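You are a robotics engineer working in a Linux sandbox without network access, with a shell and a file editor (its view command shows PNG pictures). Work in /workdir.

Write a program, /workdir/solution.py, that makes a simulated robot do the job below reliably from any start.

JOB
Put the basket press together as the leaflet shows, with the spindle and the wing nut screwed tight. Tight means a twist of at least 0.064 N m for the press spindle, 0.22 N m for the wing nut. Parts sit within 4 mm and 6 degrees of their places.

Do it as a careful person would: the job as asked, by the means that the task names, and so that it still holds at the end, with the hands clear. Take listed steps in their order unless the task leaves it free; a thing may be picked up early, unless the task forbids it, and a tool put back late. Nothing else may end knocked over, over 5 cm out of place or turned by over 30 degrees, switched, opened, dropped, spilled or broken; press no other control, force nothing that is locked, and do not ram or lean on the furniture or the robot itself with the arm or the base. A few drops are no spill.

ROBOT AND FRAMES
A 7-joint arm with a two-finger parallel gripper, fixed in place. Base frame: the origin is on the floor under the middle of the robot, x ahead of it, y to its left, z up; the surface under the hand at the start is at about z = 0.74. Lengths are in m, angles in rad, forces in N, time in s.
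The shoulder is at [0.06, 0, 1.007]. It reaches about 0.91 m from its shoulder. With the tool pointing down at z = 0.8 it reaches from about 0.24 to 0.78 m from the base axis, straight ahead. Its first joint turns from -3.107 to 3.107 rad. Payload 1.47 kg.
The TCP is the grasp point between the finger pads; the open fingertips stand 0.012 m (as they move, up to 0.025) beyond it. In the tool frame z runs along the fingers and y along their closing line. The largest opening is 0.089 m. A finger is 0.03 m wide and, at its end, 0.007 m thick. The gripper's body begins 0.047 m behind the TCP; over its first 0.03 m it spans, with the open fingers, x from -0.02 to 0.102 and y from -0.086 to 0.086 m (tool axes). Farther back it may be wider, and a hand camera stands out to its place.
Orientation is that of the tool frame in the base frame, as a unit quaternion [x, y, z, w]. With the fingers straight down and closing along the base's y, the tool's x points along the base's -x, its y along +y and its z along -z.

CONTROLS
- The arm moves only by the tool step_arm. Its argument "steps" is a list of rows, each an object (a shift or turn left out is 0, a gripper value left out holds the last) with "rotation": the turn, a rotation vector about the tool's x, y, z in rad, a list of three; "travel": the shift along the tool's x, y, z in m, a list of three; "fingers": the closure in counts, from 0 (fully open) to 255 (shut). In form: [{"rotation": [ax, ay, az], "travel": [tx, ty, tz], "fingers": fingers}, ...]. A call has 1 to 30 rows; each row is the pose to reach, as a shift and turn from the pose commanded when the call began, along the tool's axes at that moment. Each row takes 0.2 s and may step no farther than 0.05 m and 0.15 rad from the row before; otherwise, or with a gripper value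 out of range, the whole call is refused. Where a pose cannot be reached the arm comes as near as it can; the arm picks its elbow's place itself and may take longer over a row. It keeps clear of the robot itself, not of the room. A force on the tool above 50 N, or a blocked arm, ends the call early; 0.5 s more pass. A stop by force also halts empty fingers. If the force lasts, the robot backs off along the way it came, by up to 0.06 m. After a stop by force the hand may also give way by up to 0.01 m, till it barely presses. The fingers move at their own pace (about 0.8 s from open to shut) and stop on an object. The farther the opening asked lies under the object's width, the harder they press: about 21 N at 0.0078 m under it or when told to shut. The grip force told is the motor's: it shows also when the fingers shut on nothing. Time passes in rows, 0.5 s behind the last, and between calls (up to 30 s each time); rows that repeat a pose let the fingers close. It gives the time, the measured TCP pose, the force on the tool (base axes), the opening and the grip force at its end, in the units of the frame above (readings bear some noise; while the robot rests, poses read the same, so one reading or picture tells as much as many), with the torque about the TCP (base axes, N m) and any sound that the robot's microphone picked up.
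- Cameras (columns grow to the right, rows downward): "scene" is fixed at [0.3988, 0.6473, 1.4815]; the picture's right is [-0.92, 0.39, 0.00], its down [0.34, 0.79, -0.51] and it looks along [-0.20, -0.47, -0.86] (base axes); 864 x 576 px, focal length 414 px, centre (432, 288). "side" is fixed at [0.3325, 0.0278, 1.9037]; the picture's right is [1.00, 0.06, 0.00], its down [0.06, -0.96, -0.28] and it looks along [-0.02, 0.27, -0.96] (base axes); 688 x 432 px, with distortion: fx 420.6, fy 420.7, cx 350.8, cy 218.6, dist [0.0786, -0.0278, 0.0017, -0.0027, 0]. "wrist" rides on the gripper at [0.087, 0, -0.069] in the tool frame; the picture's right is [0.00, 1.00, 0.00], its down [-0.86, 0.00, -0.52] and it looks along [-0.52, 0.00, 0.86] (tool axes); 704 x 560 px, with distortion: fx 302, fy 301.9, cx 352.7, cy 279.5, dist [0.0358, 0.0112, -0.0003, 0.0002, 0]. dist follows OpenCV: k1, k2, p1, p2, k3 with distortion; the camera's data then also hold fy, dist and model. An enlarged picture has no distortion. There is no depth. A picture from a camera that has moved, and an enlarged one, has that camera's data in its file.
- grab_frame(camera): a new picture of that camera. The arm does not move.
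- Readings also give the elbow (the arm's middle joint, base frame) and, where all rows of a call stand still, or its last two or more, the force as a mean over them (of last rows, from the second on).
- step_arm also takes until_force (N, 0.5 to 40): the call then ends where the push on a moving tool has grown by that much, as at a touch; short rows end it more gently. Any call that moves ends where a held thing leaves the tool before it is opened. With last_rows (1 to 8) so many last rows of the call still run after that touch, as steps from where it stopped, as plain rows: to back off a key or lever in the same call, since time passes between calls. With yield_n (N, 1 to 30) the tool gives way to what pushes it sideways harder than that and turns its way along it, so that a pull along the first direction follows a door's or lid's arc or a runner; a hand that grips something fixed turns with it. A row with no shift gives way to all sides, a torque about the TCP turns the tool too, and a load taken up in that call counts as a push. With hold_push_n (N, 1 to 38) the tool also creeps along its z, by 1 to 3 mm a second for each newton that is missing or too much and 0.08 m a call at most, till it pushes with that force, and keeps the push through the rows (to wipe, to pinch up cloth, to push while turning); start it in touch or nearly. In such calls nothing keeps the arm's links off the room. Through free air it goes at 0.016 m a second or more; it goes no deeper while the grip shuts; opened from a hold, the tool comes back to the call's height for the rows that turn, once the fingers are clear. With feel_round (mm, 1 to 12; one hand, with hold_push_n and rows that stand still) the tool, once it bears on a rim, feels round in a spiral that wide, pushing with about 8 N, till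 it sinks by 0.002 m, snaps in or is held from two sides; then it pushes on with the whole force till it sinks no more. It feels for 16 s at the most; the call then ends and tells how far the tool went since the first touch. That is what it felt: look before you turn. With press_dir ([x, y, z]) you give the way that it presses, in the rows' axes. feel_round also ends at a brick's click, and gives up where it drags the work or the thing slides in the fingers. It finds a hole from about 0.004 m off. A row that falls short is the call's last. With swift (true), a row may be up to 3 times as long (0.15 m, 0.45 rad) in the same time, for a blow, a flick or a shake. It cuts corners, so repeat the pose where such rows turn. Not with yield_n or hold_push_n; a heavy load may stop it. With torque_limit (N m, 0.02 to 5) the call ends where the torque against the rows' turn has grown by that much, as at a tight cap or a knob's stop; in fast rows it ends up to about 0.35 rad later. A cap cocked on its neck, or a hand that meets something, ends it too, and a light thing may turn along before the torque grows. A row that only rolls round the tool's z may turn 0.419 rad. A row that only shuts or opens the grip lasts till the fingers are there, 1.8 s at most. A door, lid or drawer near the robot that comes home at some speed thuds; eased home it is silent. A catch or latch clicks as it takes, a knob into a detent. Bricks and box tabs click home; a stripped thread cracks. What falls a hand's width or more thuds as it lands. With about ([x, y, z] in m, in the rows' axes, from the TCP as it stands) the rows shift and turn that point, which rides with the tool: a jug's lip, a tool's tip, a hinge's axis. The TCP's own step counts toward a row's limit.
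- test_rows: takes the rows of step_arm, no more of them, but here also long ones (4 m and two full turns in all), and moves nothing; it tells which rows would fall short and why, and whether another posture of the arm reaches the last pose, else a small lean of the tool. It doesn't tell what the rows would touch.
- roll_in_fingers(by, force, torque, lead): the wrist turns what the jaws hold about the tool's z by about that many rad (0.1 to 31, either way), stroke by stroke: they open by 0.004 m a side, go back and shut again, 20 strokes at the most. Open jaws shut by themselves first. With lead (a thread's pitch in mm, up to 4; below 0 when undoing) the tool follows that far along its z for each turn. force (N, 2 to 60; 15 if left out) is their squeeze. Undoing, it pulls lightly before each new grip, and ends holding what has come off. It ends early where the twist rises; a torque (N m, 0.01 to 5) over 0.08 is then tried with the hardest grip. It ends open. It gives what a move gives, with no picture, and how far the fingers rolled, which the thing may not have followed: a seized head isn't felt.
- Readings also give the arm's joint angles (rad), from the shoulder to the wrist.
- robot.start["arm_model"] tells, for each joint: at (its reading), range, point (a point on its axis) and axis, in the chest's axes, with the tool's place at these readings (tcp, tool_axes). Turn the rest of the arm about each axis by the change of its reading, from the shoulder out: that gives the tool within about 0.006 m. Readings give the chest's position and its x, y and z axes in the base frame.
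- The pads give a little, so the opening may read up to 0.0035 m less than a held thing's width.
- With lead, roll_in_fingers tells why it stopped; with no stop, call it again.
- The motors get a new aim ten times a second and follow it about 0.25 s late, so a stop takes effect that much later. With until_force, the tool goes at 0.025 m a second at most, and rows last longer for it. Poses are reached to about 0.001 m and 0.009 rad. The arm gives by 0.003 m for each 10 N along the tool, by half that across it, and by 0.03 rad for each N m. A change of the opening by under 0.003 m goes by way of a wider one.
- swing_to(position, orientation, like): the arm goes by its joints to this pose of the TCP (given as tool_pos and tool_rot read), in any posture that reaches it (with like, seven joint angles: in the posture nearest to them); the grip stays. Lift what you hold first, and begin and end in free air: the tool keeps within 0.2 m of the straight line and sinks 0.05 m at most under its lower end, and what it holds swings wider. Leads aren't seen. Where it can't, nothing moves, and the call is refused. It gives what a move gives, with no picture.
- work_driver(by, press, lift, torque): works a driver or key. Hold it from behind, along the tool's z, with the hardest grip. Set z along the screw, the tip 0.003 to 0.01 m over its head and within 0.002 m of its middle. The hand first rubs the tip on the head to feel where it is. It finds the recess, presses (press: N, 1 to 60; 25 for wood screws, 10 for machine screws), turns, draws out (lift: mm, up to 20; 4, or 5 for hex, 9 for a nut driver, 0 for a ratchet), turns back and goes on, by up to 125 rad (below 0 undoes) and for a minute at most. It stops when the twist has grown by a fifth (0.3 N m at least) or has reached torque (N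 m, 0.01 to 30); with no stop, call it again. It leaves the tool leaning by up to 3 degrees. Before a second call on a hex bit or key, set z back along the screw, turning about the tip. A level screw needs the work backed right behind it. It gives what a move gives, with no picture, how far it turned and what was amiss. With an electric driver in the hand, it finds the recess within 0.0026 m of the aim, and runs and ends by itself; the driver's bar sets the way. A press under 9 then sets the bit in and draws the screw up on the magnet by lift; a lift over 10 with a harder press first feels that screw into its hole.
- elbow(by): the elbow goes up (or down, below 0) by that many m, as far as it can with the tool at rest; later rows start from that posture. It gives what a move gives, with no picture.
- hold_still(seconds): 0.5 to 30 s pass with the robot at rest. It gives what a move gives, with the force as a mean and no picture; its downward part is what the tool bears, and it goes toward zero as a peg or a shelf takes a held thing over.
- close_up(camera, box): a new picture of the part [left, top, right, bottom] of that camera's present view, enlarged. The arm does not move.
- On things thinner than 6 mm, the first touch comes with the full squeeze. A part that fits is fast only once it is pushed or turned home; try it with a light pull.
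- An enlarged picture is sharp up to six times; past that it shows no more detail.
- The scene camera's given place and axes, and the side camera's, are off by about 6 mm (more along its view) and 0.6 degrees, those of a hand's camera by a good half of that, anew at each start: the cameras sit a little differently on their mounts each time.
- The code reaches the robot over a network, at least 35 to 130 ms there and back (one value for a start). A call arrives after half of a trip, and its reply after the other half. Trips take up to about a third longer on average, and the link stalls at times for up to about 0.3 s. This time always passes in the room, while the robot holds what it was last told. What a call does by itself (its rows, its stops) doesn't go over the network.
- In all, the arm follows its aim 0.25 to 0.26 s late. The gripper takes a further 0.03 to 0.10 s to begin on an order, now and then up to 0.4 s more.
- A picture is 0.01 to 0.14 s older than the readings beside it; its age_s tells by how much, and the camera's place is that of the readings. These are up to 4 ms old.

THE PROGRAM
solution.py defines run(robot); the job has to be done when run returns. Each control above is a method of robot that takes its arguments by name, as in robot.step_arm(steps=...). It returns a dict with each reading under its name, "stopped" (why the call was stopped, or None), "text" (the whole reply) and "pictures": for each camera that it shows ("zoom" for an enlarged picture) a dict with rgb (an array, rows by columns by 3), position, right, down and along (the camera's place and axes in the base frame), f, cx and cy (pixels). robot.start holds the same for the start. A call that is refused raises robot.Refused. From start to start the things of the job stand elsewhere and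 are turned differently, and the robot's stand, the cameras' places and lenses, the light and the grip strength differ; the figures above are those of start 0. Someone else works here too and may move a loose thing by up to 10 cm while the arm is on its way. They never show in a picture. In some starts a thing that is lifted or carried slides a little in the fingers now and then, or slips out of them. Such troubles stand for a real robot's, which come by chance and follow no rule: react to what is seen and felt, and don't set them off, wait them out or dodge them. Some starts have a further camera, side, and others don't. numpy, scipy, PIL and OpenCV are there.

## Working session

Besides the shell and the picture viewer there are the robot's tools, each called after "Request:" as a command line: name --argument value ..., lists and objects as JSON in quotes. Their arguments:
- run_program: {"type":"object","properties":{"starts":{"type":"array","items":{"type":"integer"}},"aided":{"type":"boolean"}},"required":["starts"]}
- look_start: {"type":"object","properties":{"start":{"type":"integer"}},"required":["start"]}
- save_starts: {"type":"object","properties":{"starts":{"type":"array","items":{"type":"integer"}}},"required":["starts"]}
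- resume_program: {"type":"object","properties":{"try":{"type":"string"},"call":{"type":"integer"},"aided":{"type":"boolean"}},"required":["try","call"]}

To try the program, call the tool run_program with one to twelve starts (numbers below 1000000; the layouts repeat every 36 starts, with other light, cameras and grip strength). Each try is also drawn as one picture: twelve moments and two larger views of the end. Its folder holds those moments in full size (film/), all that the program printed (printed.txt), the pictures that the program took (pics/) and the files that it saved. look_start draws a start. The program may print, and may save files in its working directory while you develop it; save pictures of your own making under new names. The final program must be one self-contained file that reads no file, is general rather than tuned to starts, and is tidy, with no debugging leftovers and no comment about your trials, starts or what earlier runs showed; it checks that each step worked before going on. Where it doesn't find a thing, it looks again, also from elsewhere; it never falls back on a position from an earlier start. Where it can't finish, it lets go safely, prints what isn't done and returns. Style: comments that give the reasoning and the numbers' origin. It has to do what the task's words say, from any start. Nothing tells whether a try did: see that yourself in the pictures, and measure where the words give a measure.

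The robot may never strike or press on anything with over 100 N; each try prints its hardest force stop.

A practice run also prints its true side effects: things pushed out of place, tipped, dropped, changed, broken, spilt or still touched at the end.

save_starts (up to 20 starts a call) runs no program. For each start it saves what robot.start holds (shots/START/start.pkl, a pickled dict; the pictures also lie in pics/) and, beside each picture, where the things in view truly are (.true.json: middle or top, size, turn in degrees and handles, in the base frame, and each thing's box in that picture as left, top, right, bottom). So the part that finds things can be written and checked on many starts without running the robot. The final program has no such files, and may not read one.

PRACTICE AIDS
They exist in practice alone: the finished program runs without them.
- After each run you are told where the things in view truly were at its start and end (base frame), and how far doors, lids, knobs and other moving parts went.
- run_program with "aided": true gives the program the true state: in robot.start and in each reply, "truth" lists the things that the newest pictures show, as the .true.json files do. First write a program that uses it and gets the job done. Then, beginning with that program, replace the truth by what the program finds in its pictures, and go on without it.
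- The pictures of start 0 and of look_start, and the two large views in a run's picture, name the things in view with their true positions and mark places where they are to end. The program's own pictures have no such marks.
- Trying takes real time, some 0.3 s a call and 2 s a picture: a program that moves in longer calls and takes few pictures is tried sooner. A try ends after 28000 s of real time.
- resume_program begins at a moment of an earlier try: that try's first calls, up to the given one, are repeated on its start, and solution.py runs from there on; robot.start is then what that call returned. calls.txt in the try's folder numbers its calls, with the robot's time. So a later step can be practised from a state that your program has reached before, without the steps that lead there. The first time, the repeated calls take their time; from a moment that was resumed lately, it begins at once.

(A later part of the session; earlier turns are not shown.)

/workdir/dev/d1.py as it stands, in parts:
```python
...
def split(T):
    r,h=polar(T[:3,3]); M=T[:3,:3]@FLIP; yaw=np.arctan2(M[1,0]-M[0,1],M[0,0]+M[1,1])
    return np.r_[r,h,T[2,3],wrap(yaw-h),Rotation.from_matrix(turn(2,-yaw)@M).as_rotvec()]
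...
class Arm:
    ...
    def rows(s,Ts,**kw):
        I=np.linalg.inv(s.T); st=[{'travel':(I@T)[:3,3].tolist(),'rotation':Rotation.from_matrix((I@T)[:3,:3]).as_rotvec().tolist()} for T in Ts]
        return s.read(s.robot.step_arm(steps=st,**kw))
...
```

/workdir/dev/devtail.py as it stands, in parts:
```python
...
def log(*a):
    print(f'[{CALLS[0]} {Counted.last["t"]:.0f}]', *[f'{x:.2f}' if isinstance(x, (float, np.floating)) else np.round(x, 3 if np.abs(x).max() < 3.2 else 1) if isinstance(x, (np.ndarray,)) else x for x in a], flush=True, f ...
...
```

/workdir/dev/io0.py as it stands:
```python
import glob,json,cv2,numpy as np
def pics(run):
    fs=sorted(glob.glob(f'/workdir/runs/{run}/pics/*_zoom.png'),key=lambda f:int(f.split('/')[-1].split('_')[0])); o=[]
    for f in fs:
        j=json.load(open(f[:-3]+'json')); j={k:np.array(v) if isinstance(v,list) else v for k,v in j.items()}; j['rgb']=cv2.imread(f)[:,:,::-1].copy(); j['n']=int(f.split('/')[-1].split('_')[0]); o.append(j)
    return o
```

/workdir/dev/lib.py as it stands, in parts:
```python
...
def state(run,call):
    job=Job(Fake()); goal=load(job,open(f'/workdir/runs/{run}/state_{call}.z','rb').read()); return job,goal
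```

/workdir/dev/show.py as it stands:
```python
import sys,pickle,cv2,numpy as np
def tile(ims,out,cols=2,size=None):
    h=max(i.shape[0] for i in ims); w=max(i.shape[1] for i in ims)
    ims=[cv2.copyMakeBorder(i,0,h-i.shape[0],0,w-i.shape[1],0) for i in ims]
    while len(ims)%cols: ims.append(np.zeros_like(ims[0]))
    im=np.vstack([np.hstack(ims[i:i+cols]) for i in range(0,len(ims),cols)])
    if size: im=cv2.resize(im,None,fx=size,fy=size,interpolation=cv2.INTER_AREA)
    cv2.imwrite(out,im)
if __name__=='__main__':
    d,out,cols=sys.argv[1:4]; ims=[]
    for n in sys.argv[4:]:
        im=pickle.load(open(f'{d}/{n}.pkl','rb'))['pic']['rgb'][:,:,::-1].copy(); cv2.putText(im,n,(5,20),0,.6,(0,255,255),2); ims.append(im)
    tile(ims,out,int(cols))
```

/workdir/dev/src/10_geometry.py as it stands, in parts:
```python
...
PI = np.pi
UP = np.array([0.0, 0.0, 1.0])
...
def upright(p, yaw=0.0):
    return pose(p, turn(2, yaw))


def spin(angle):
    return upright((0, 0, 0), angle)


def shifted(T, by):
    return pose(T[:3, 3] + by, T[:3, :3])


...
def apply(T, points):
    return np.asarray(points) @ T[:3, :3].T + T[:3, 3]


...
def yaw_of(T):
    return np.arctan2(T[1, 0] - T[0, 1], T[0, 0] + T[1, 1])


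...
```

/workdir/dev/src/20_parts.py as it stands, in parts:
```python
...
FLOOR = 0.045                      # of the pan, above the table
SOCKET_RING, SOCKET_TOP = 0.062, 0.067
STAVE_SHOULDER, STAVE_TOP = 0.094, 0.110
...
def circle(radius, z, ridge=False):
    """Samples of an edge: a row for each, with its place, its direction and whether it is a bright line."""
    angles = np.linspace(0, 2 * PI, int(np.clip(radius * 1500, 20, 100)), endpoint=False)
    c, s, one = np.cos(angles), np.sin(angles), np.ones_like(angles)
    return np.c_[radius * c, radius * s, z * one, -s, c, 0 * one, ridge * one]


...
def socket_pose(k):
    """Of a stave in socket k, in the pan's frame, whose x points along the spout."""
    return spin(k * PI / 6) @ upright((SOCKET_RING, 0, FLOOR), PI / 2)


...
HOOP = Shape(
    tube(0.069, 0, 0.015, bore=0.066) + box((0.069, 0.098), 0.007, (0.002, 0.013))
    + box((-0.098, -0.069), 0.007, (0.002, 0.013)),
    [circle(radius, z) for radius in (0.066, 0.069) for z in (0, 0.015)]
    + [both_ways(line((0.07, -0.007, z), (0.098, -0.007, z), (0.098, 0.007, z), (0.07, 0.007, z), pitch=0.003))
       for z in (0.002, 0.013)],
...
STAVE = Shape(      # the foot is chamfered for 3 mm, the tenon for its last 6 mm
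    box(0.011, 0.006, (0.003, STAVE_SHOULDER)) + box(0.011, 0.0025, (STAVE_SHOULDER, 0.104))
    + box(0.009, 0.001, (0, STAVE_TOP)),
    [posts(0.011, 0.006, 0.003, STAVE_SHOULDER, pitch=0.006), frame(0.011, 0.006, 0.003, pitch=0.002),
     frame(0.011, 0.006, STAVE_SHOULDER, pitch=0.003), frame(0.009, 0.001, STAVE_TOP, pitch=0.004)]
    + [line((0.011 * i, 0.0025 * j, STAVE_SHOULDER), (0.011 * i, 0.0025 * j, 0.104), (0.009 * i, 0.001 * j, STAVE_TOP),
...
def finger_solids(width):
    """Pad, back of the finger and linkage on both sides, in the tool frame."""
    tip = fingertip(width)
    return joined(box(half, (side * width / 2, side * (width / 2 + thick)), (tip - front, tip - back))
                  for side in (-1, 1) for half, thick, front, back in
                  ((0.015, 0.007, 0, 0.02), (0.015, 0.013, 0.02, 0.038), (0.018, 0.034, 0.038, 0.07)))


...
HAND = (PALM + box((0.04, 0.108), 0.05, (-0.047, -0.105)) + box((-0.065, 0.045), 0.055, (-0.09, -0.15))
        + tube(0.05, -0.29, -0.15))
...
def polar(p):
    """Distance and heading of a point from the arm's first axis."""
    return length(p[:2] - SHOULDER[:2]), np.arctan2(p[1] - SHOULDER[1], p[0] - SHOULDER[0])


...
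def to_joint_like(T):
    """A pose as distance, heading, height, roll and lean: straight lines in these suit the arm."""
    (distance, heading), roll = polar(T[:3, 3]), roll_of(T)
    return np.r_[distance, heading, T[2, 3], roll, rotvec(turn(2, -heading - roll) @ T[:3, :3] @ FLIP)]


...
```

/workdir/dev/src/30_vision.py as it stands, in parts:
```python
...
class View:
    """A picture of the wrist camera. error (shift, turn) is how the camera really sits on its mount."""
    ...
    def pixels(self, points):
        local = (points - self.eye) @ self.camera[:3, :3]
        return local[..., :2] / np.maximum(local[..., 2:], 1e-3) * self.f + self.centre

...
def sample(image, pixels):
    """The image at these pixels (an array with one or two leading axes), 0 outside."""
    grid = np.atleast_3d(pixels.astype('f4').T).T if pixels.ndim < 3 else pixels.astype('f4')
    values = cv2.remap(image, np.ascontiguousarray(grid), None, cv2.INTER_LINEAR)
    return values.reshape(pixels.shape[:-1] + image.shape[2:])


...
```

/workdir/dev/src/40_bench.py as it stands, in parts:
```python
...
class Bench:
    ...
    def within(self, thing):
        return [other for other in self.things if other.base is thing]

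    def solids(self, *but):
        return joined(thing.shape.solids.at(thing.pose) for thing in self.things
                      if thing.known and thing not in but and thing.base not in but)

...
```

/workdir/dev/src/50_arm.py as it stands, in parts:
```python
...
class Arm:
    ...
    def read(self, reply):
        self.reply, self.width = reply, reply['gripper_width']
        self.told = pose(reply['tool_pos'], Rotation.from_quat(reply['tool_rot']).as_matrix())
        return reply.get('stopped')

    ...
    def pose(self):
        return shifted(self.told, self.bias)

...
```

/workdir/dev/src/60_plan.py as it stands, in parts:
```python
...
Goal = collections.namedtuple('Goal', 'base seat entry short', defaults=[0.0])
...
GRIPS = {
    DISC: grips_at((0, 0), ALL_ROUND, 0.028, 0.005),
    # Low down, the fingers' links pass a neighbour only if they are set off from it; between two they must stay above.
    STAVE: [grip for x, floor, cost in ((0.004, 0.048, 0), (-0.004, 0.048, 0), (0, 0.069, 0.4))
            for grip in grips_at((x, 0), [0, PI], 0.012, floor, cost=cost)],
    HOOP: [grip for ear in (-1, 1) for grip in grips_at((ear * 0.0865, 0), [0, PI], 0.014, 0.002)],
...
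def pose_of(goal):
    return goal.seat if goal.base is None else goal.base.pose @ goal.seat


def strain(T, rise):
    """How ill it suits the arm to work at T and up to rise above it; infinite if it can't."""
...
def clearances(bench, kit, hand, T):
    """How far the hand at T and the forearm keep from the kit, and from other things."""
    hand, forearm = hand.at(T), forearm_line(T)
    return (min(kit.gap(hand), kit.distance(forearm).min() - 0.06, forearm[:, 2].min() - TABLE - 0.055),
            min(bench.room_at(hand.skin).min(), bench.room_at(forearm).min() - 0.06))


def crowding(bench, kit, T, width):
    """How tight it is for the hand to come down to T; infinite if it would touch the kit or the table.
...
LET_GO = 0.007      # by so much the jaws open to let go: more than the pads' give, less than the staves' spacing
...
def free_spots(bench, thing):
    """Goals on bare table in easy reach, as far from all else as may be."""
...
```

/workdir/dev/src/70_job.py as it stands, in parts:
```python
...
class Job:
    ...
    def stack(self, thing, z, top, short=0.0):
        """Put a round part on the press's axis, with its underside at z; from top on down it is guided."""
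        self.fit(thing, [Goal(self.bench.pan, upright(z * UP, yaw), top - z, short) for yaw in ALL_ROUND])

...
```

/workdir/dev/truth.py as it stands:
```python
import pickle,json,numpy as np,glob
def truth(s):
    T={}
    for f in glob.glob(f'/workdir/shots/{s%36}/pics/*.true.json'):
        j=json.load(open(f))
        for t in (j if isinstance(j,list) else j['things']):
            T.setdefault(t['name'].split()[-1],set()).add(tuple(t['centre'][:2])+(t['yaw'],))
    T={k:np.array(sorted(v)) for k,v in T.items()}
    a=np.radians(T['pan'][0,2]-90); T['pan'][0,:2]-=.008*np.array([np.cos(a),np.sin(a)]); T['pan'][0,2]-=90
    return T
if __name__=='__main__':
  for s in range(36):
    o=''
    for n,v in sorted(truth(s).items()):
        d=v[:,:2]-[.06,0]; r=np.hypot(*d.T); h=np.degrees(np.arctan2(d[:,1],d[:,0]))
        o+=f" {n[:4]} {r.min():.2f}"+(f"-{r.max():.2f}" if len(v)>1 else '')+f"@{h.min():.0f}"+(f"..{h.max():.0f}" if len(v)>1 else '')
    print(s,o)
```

View /workdir/dev/a.jpg

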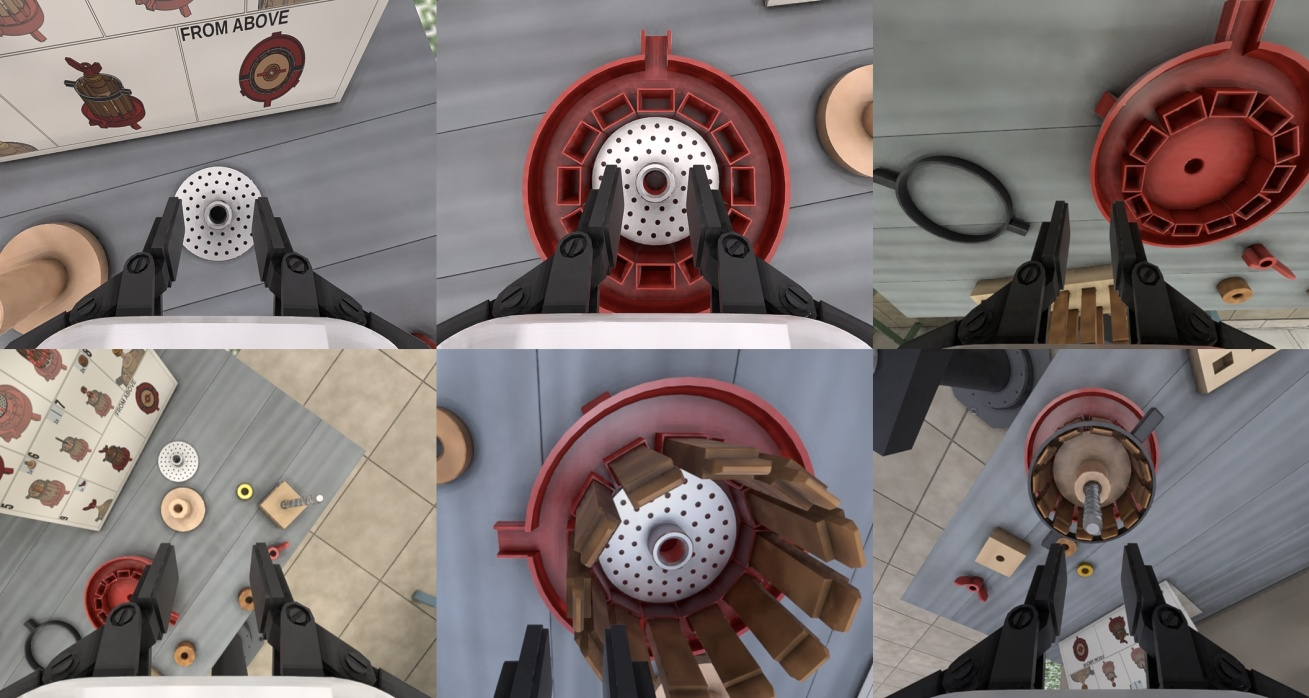

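```bash
cd /workdir; tail -4 runs/017_start28/log.txt | cut -c1-200; tail -3 runs/017_start28/calls.txt; ls runs/017_start{32,10,1,3}/state* | tr '\n' ' ' | sed 's/runs\/017_//g' | cut -c1-900; cat > dev/t9.py <<'EOF'
from lib import *
import sys
def why(job,thing,grips,goals):
    b=job.bench; kit=b.solids(thing); rows=[]
    depth={b.rack:.022,b.stand:.036}.get(thing.base,0)
    for g in grips:
        A=thing.pose@spin(g.skew)@g.seat; s=strain(A,depth)
        if s<np.inf:
            hand=HAND+finger_solids(round(g.opening,3))
            gaps=[clearances(b,kit,hand,shifted(A,r*UP)) for r in (0,.04)]
            pl=[(strain(shifted(pose_of(k),k.short*UP)@g.seat,k.entry),k) for k in goals]; sp,k=min(pl,key=lambda x:x[0])
            rows.append((s,np.min(gaps,0),sp,crowding(b,kit,pose_of(k)@g.seat,g.width+LET_GO),to_joint_like(A)))
    print(len(rows),'reachable')
    for r in sorted(rows,key=lambda r:-r[1][0])[:6]: print('  ',*[np.round(x,3) for x in r])
if __name__=='__main__':
    job,_=state('017_start32',51); b=job.bench; print(polar(b.pan.pose[:3,3]))
    sockets=[socket_pose(k) for k in range(12)]; socket = max(sockets, key=lambda seat: polar(apply(b.pan.pose, seat[:3, 3]))[0])
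    stave = min(b.within(b.rack), key=lambda stave: polar(stave.pose[:3, 3])[0])
    why(job,stave,GRIPS[STAVE],[Goal(b.pan, socket @ spin(yaw), SOCKET_TOP - FLOOR) for yaw in (0, PI)])
    job,_=state('017_start10',259); b=job.bench; print(polar(b.hoop.pose[:3,3]),b.hoop.pose[:3,3],yaw_of(b.hoop.pose))
    gs=[Goal(b.pan, upright((FLOOR + STAVE_SHOULDER) * UP, yaw), .016) for yaw in (PI / 2, -PI / 2)]
    why(job,b.hoop,GRIPS[HOOP],gs); print(len(free_spots(b,b.hoop)), b.table.max())
EOF
cd dev; python3 t9.py
```

```text
[37 68] take stave [0.311 0.033 0.746] pick [ 0.253  0.145  0.819  1.499  0.     0.    -0.   ] place [ 0.586 -0.609  0.858 -1.486  0.     0.     0.   ] pan
[40 74] track rack 0.71 [-0.017  0.66 ] -0.00
[43 81] gripped 12.00 [-0.121 -0.087 -0.384] [-0.1, -0.4, -0.2]
[44 83] way 0.97
43 81.0 s step_arm
44 82.6 s step_arm
45 88.5 s step_arm
start1/state_18.z start1/state_27.z start1/state_30.z start10/state_106.z start10/state_110.z start10/state_125.z start10/state_130.z start10/state_145.z start10/state_149.z start10/state_164.z start10/state_168.z start10/state_178.z start10/state_18.z start10/state_183.z start10/state_198.z start10/state_202.z start10/state_217.z start10/state_221.z start10/state_236.z start10/state_240.z start10/state_255.z start10/state_259.z start10/state_32.z start10/state_36.z start10/state_51.z start10/state_55.z start10/state_70.z start10/state_74.z start10/state_87.z start10/state_91.z start3/state_18.z start32/state_18.z start32/state_32.z start32/state_47.z start32/state_51.z 
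(np.float64(0.6489081811016046), np.float64(0.6411777241685974))
90 reachable
   1.129 [0.016 0.06 ] inf 0.0 [ 0.373  0.587  0.84   1.655  0.    -1.047 -0.   ]
   0.989 [0.015 0.06 ] inf 0.0 [ 0.373  0.59   0.842  1.652  0.    -0.908 -0.   ]
   0.849 [0.015 0.06 ] inf 0.0 [ 0.373  0.593  0.843  1.649 -0.    -0.768 -0.   ]
   0.709 [0.014 0.06 ] inf 0.0 [ 0.373  0.597  0.844  1.645  0.    -0.628 -0.   ]
   0.569 [0.014 0.06 ] inf 0.0 [ 0.372  0.602  0.844  1.64   0.    -0.489 -0.   ]
   0.556 [0.014 0.06 ] inf 0.0 [ 0.372  0.602  0.844 -1.501 -0.     0.489  0.   ]
(np.float64(0.7246904598189264), np.float64(1.2647451883405054)) [0.278 0.691 0.74 ] 2.7437756065052525
0 reachable
0 0.28662109375
```

```bash
cd /workdir/dev; cat io0.py | head -20; cat > t10.py <<'EOF'
from lib import *
job,_=state('017_start3',18); b=job.bench
P=pics('017_start3') if True else None
ims=[]
for k in (11,14,17,20,28):
    p=[v for n,v in (P.items() if isinstance(P,dict) else P) if str(n).startswith(f'{k:03d}') or n==k]
    if not p: continue
    p=p[0]; v=View(p,.089,job.arm.error)
    # rectified top view at foot height
    g=np.linspace(-.15,.15,500); pts=apply(b.pan.pose,np.stack(np.meshgrid(g,-g,[.008]),-1).reshape(500,500,3))
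    im=sample(p['rgb'][:,:,::-1].astype('f4'),v.pixels(pts)).astype('u1')
    for r in (.1,.11,.12): cv2.circle(im,(250,250),int(r/.3*500),(0,255,0),1)
    ims.append(im)
tile(ims,'a.jpg',3,.9)
EOF
python3 t10.py
```

```text
import glob,json,cv2,numpy as np
def pics(run):
    fs=sorted(glob.glob(f'/workdir/runs/{run}/pics/*_zoom.png'),key=lambda f:int(f.split('/')[-1].split('_')[0])); o=[]
    for f in fs:
        j=json.load(open(f[:-3]+'json')); j={k:np.array(v) if isinstance(v,list) else v for k,v in j.items()}; j['rgb']=cv2.imread(f)[:,:,::-1].copy(); j['n']=int(f.split('/')[-1].split('_')[0]); o.append(j)
    return oTraceback (most recent call last):
  File "/workdir/dev/t10.py", line 6, in <module>
    p=[v for n,v in (P.items() if isinstance(P,dict) else P) if str(n).startswith(f'{k:03d}') or n==k]
             ^^^
ValueError: too many values to unpack (expected 2)
```

```bash
cd /workdir/dev; python3 - <<'EOF'
s=open('t10.py').read()
s=s.replace("for k in (11,14,17,20,28):\n    p=[v for n,v in (P.items() if isinstance(P,dict) else P) if str(n).startswith(f'{k:03d}') or n==k]\n    if not p: continue\n    p=p[0]; v=","for p in P[-6:]:\n    v=")
open('t10.py','w').write(s)
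EOF
python3 t10.py
```

```text
(no output)
```

View /workdir/dev/a.jpg

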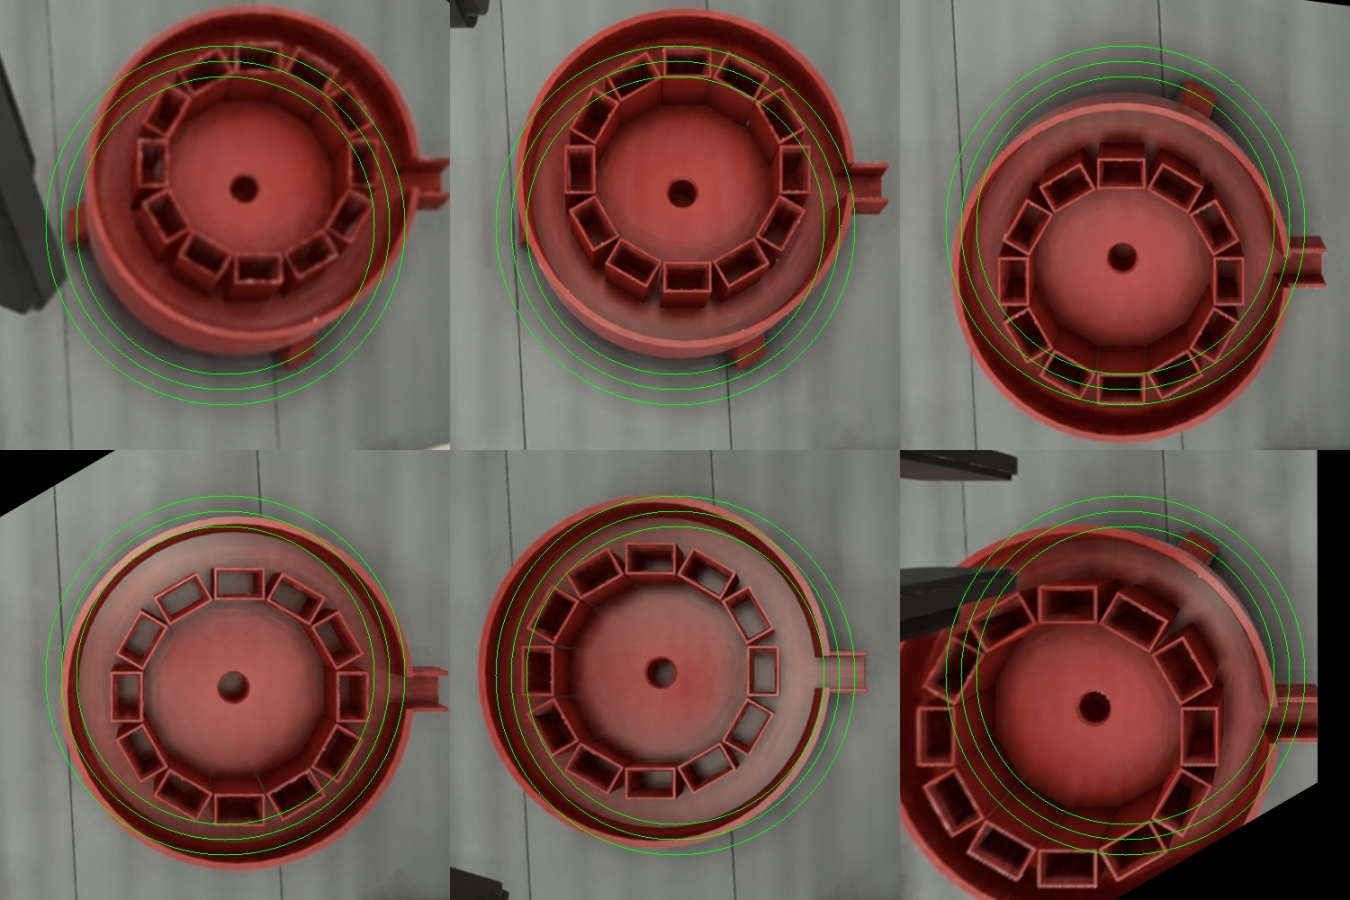

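```bash
cd /workdir; cat > dev/stats.py <<'EOF'
import sys,glob,re,numpy as np,collections
S=collections.defaultdict(list)
for d in sorted(sum((glob.glob(f'/workdir/runs/{r}_start*') for r in sys.argv[1:]),[])):
    last=False
    for l in open(d+'/log.txt'):
        if 'the last look' in l: last=True
        m=re.match(r'\[(\d+) (\d+)\] (in hand|measure|track) (.*?) (-?\d\.\d\d) \[(.*?)\] (?:\[(.*?)\])?',l)
        if m:
            p=np.array(m[6].split(),float); r=np.array((m[7] or '0').split(),float)
            S[('end ' if last else '')+m[3]+' '+m[4]].append((float(m[5]),np.hypot(*p[:2]),p[2] if len(p)>2 else 0,abs(r).max()))
for k,v in sorted(S.items()):
    v=np.array(v); print(f'{k:24}{len(v):4} sup',np.sort(v[:,0])[:4],np.median(v[:,0]).round(2),'xy',np.sort(v[:,1])[-2:].round(1),'z',v[:,2].min().round(1),v[:,2].max().round(1),'rot',v[:,3].max().round(1))
EOF
python3 dev/stats.py 017; grep -h "stroke True" runs/017_*/log.txt | cut -c1-150; grep -hc pushed runs/017_*/log.txt | tr '\n' ' '
```

```text
end measure block          8 sup [0.46 0.46 0.51 0.59] 0.59 xy [1.  1.3] z -10.0 -0.3 rot 1.2
end measure drain disc     4 sup [0. 0. 0. 0.] 0.0 xy [0. 0.] z 0.0 0.0 rot 0.0
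end measure follower       4 sup [0.76 0.86 0.86 0.88] 0.86 xy [0.5 0.9] z -0.4 0.4 rot 0.3
end measure hoop           4 sup [0.84 0.84 0.85 0.85] 0.84 xy [0.8 0.8] z -0.3 0.4 rot 0.6
end measure spindle        4 sup [0.79 0.79 0.79 0.79] 0.79 xy [0. 0.] z -1.4 -0.1 rot 0.2
end measure washer         4 sup [0.5  0.64 0.66 0.66] 0.65 xy [0.5 0.8] z -1.3 6.1 rot 0.6
end measure wing nut       4 sup [0.29 0.4  0.45 0.5 ] 0.43 xy [0.2 0.2] z -0.5 2.0 rot 1.3
end track pan             32 sup [0.58 0.6  0.61 0.61] 0.62 xy [0.2 0.3] z 0.0 0.0 rot 0.0
in hand block              8 sup [0.68 0.71 0.71 0.71] 0.72 xy [0.6 0.8] z -1.0 0.6 rot 1.6
in hand drain disc         8 sup [0.72 0.74 0.75 0.79] 0.8 xy [1.3 1.9] z 0.3 2.3 rot 0.7
in hand follower           5 sup [0.72 0.75 0.75 0.76] 0.75 xy [0.7 0.8] z -0.8 0.6 rot 0.3
in hand hoop               5 sup [0.86 0.87 0.88 0.89] 0.88 xy [0.5 0.7] z -1.1 0.2 rot 0.7
in hand spindle            6 sup [0.66 0.68 0.69 0.69] 0.69 xy [0.7 1. ] z -0.5 18.9 rot 2.3
in hand stave             76 sup [0.5  0.67 0.73 0.75] 0.84 xy [0.9 1. ] z -0.7 33.1 rot 5.1
in hand washer             4 sup [0.69 0.78 0.79 0.82] 0.78 xy [0.5 0.6] z -0.3 0.9 rot 0.7
in hand wing nut           5 sup [0.75 0.79 0.8  0.81] 0.8 xy [0.5 3.1] z -0.7 4.5 rot 10.5
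measure block              8 sup [0.67 0.71 0.75 0.78] 0.78 xy [0.7 0.8] z -0.8 0.4 rot 0.4
measure drain disc         8 sup [0.87 0.88 0.89 0.89] 0.9 xy [1.2 1.3] z -8.8 -1.8 rot 0.8
measure follower           5 sup [0.83 0.85 0.86 0.87] 0.86 xy [0.6 1.8] z -0.3 0.5 rot 0.2
measure hoop               5 sup [0.91 0.91 0.91 0.92] 0.91 xy [0.7 1.3] z -0.4 0.6 rot 0.7
measure spindle           14 sup [0.72 0.75 0.78 0.78] 0.8 xy [0.1 0.2] z -2.4 -0.3 rot 0.2
measure stave             72 sup [0.65 0.66 0.66 0.67] 0.72 xy [0.6 0.6] z -1.4 1.7 rot 0.7
measure washer             4 sup [0.9  0.92 0.93 0.93] 0.92 xy [0.4 0.8] z -1.6 -0.2 rot 0.4
measure wing nut          61 sup [0.47 0.76 0.79 0.81] 0.86 xy [0.4 0.5] z -1.6 2.3 rot 19.3
track block                8 sup [0.9  0.9  0.9  0.92] 0.92 xy [1.4 2.3] z 0.0 0.0 rot 0.0
track drain disc          12 sup [0.01 0.71 0.73 0.78] 0.8 xy [1.7 3.8] z 0.0 0.0 rot 0.0
track follower             6 sup [0.79 0.81 0.82 0.83] 0.82 xy [0.6 1.1] z 0.0 0.0 rot 0.0
track hoop                 5 sup [0.62 0.68 0.74 0.8 ] 0.74 xy [0.7 2.3] z 0.0 0.0 rot 0.0
track pan                305 sup [0.41 0.51 0.56 0.57] 0.7 xy [1.9 7.1] z 0.0 0.0 rot 0.0
track rack                73 sup [0.62 0.62 0.62 0.63] 0.68 xy [1.3 1.7] z 0.0 0.0 rot 0.0
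track stand                5 sup [0.55 0.74 0.77 0.79] 0.77 xy [0.9 6.7] z 0.0 0.0 rot 0.0
track washer               4 sup [0.95 0.95 0.96 0.96] 0.96 xy [0.5 0.9] z 0.0 0.0 rot 0.0
track wing nut             4 sup [0.78 0.85 0.88 0.89] 0.86 xy [0.8 0.9] z 0.0 0.0 rot 0.0
[540 981] stroke True 0.83 False 198.35 [-0.2, -0.8, 3.5] [-0.01, -0.02, 0.28] 30.10
[549 992] stroke True 0.05 True 197.95 [-0.3, -0.1, 0.4] [-0.01, -0.01, -0.2] 30.20
[529 983] stroke True 0.65 True 197.55 [0.4, -0.2, -0.2] [-0.04, -0.02, -0.19] 28.80
[579 1040] stroke True 0.56 True 198.05 [-1.7, 0.2, 0.0] [0.03, 0.03, -0.18] 28.70
[570 1036] stroke True 0.61 True 198.66 [-0.8, -1.0, 0.2] [0.02, 0.01, -0.15] 28.80
0 0 2 4 8 2 0 0 0 0 
```

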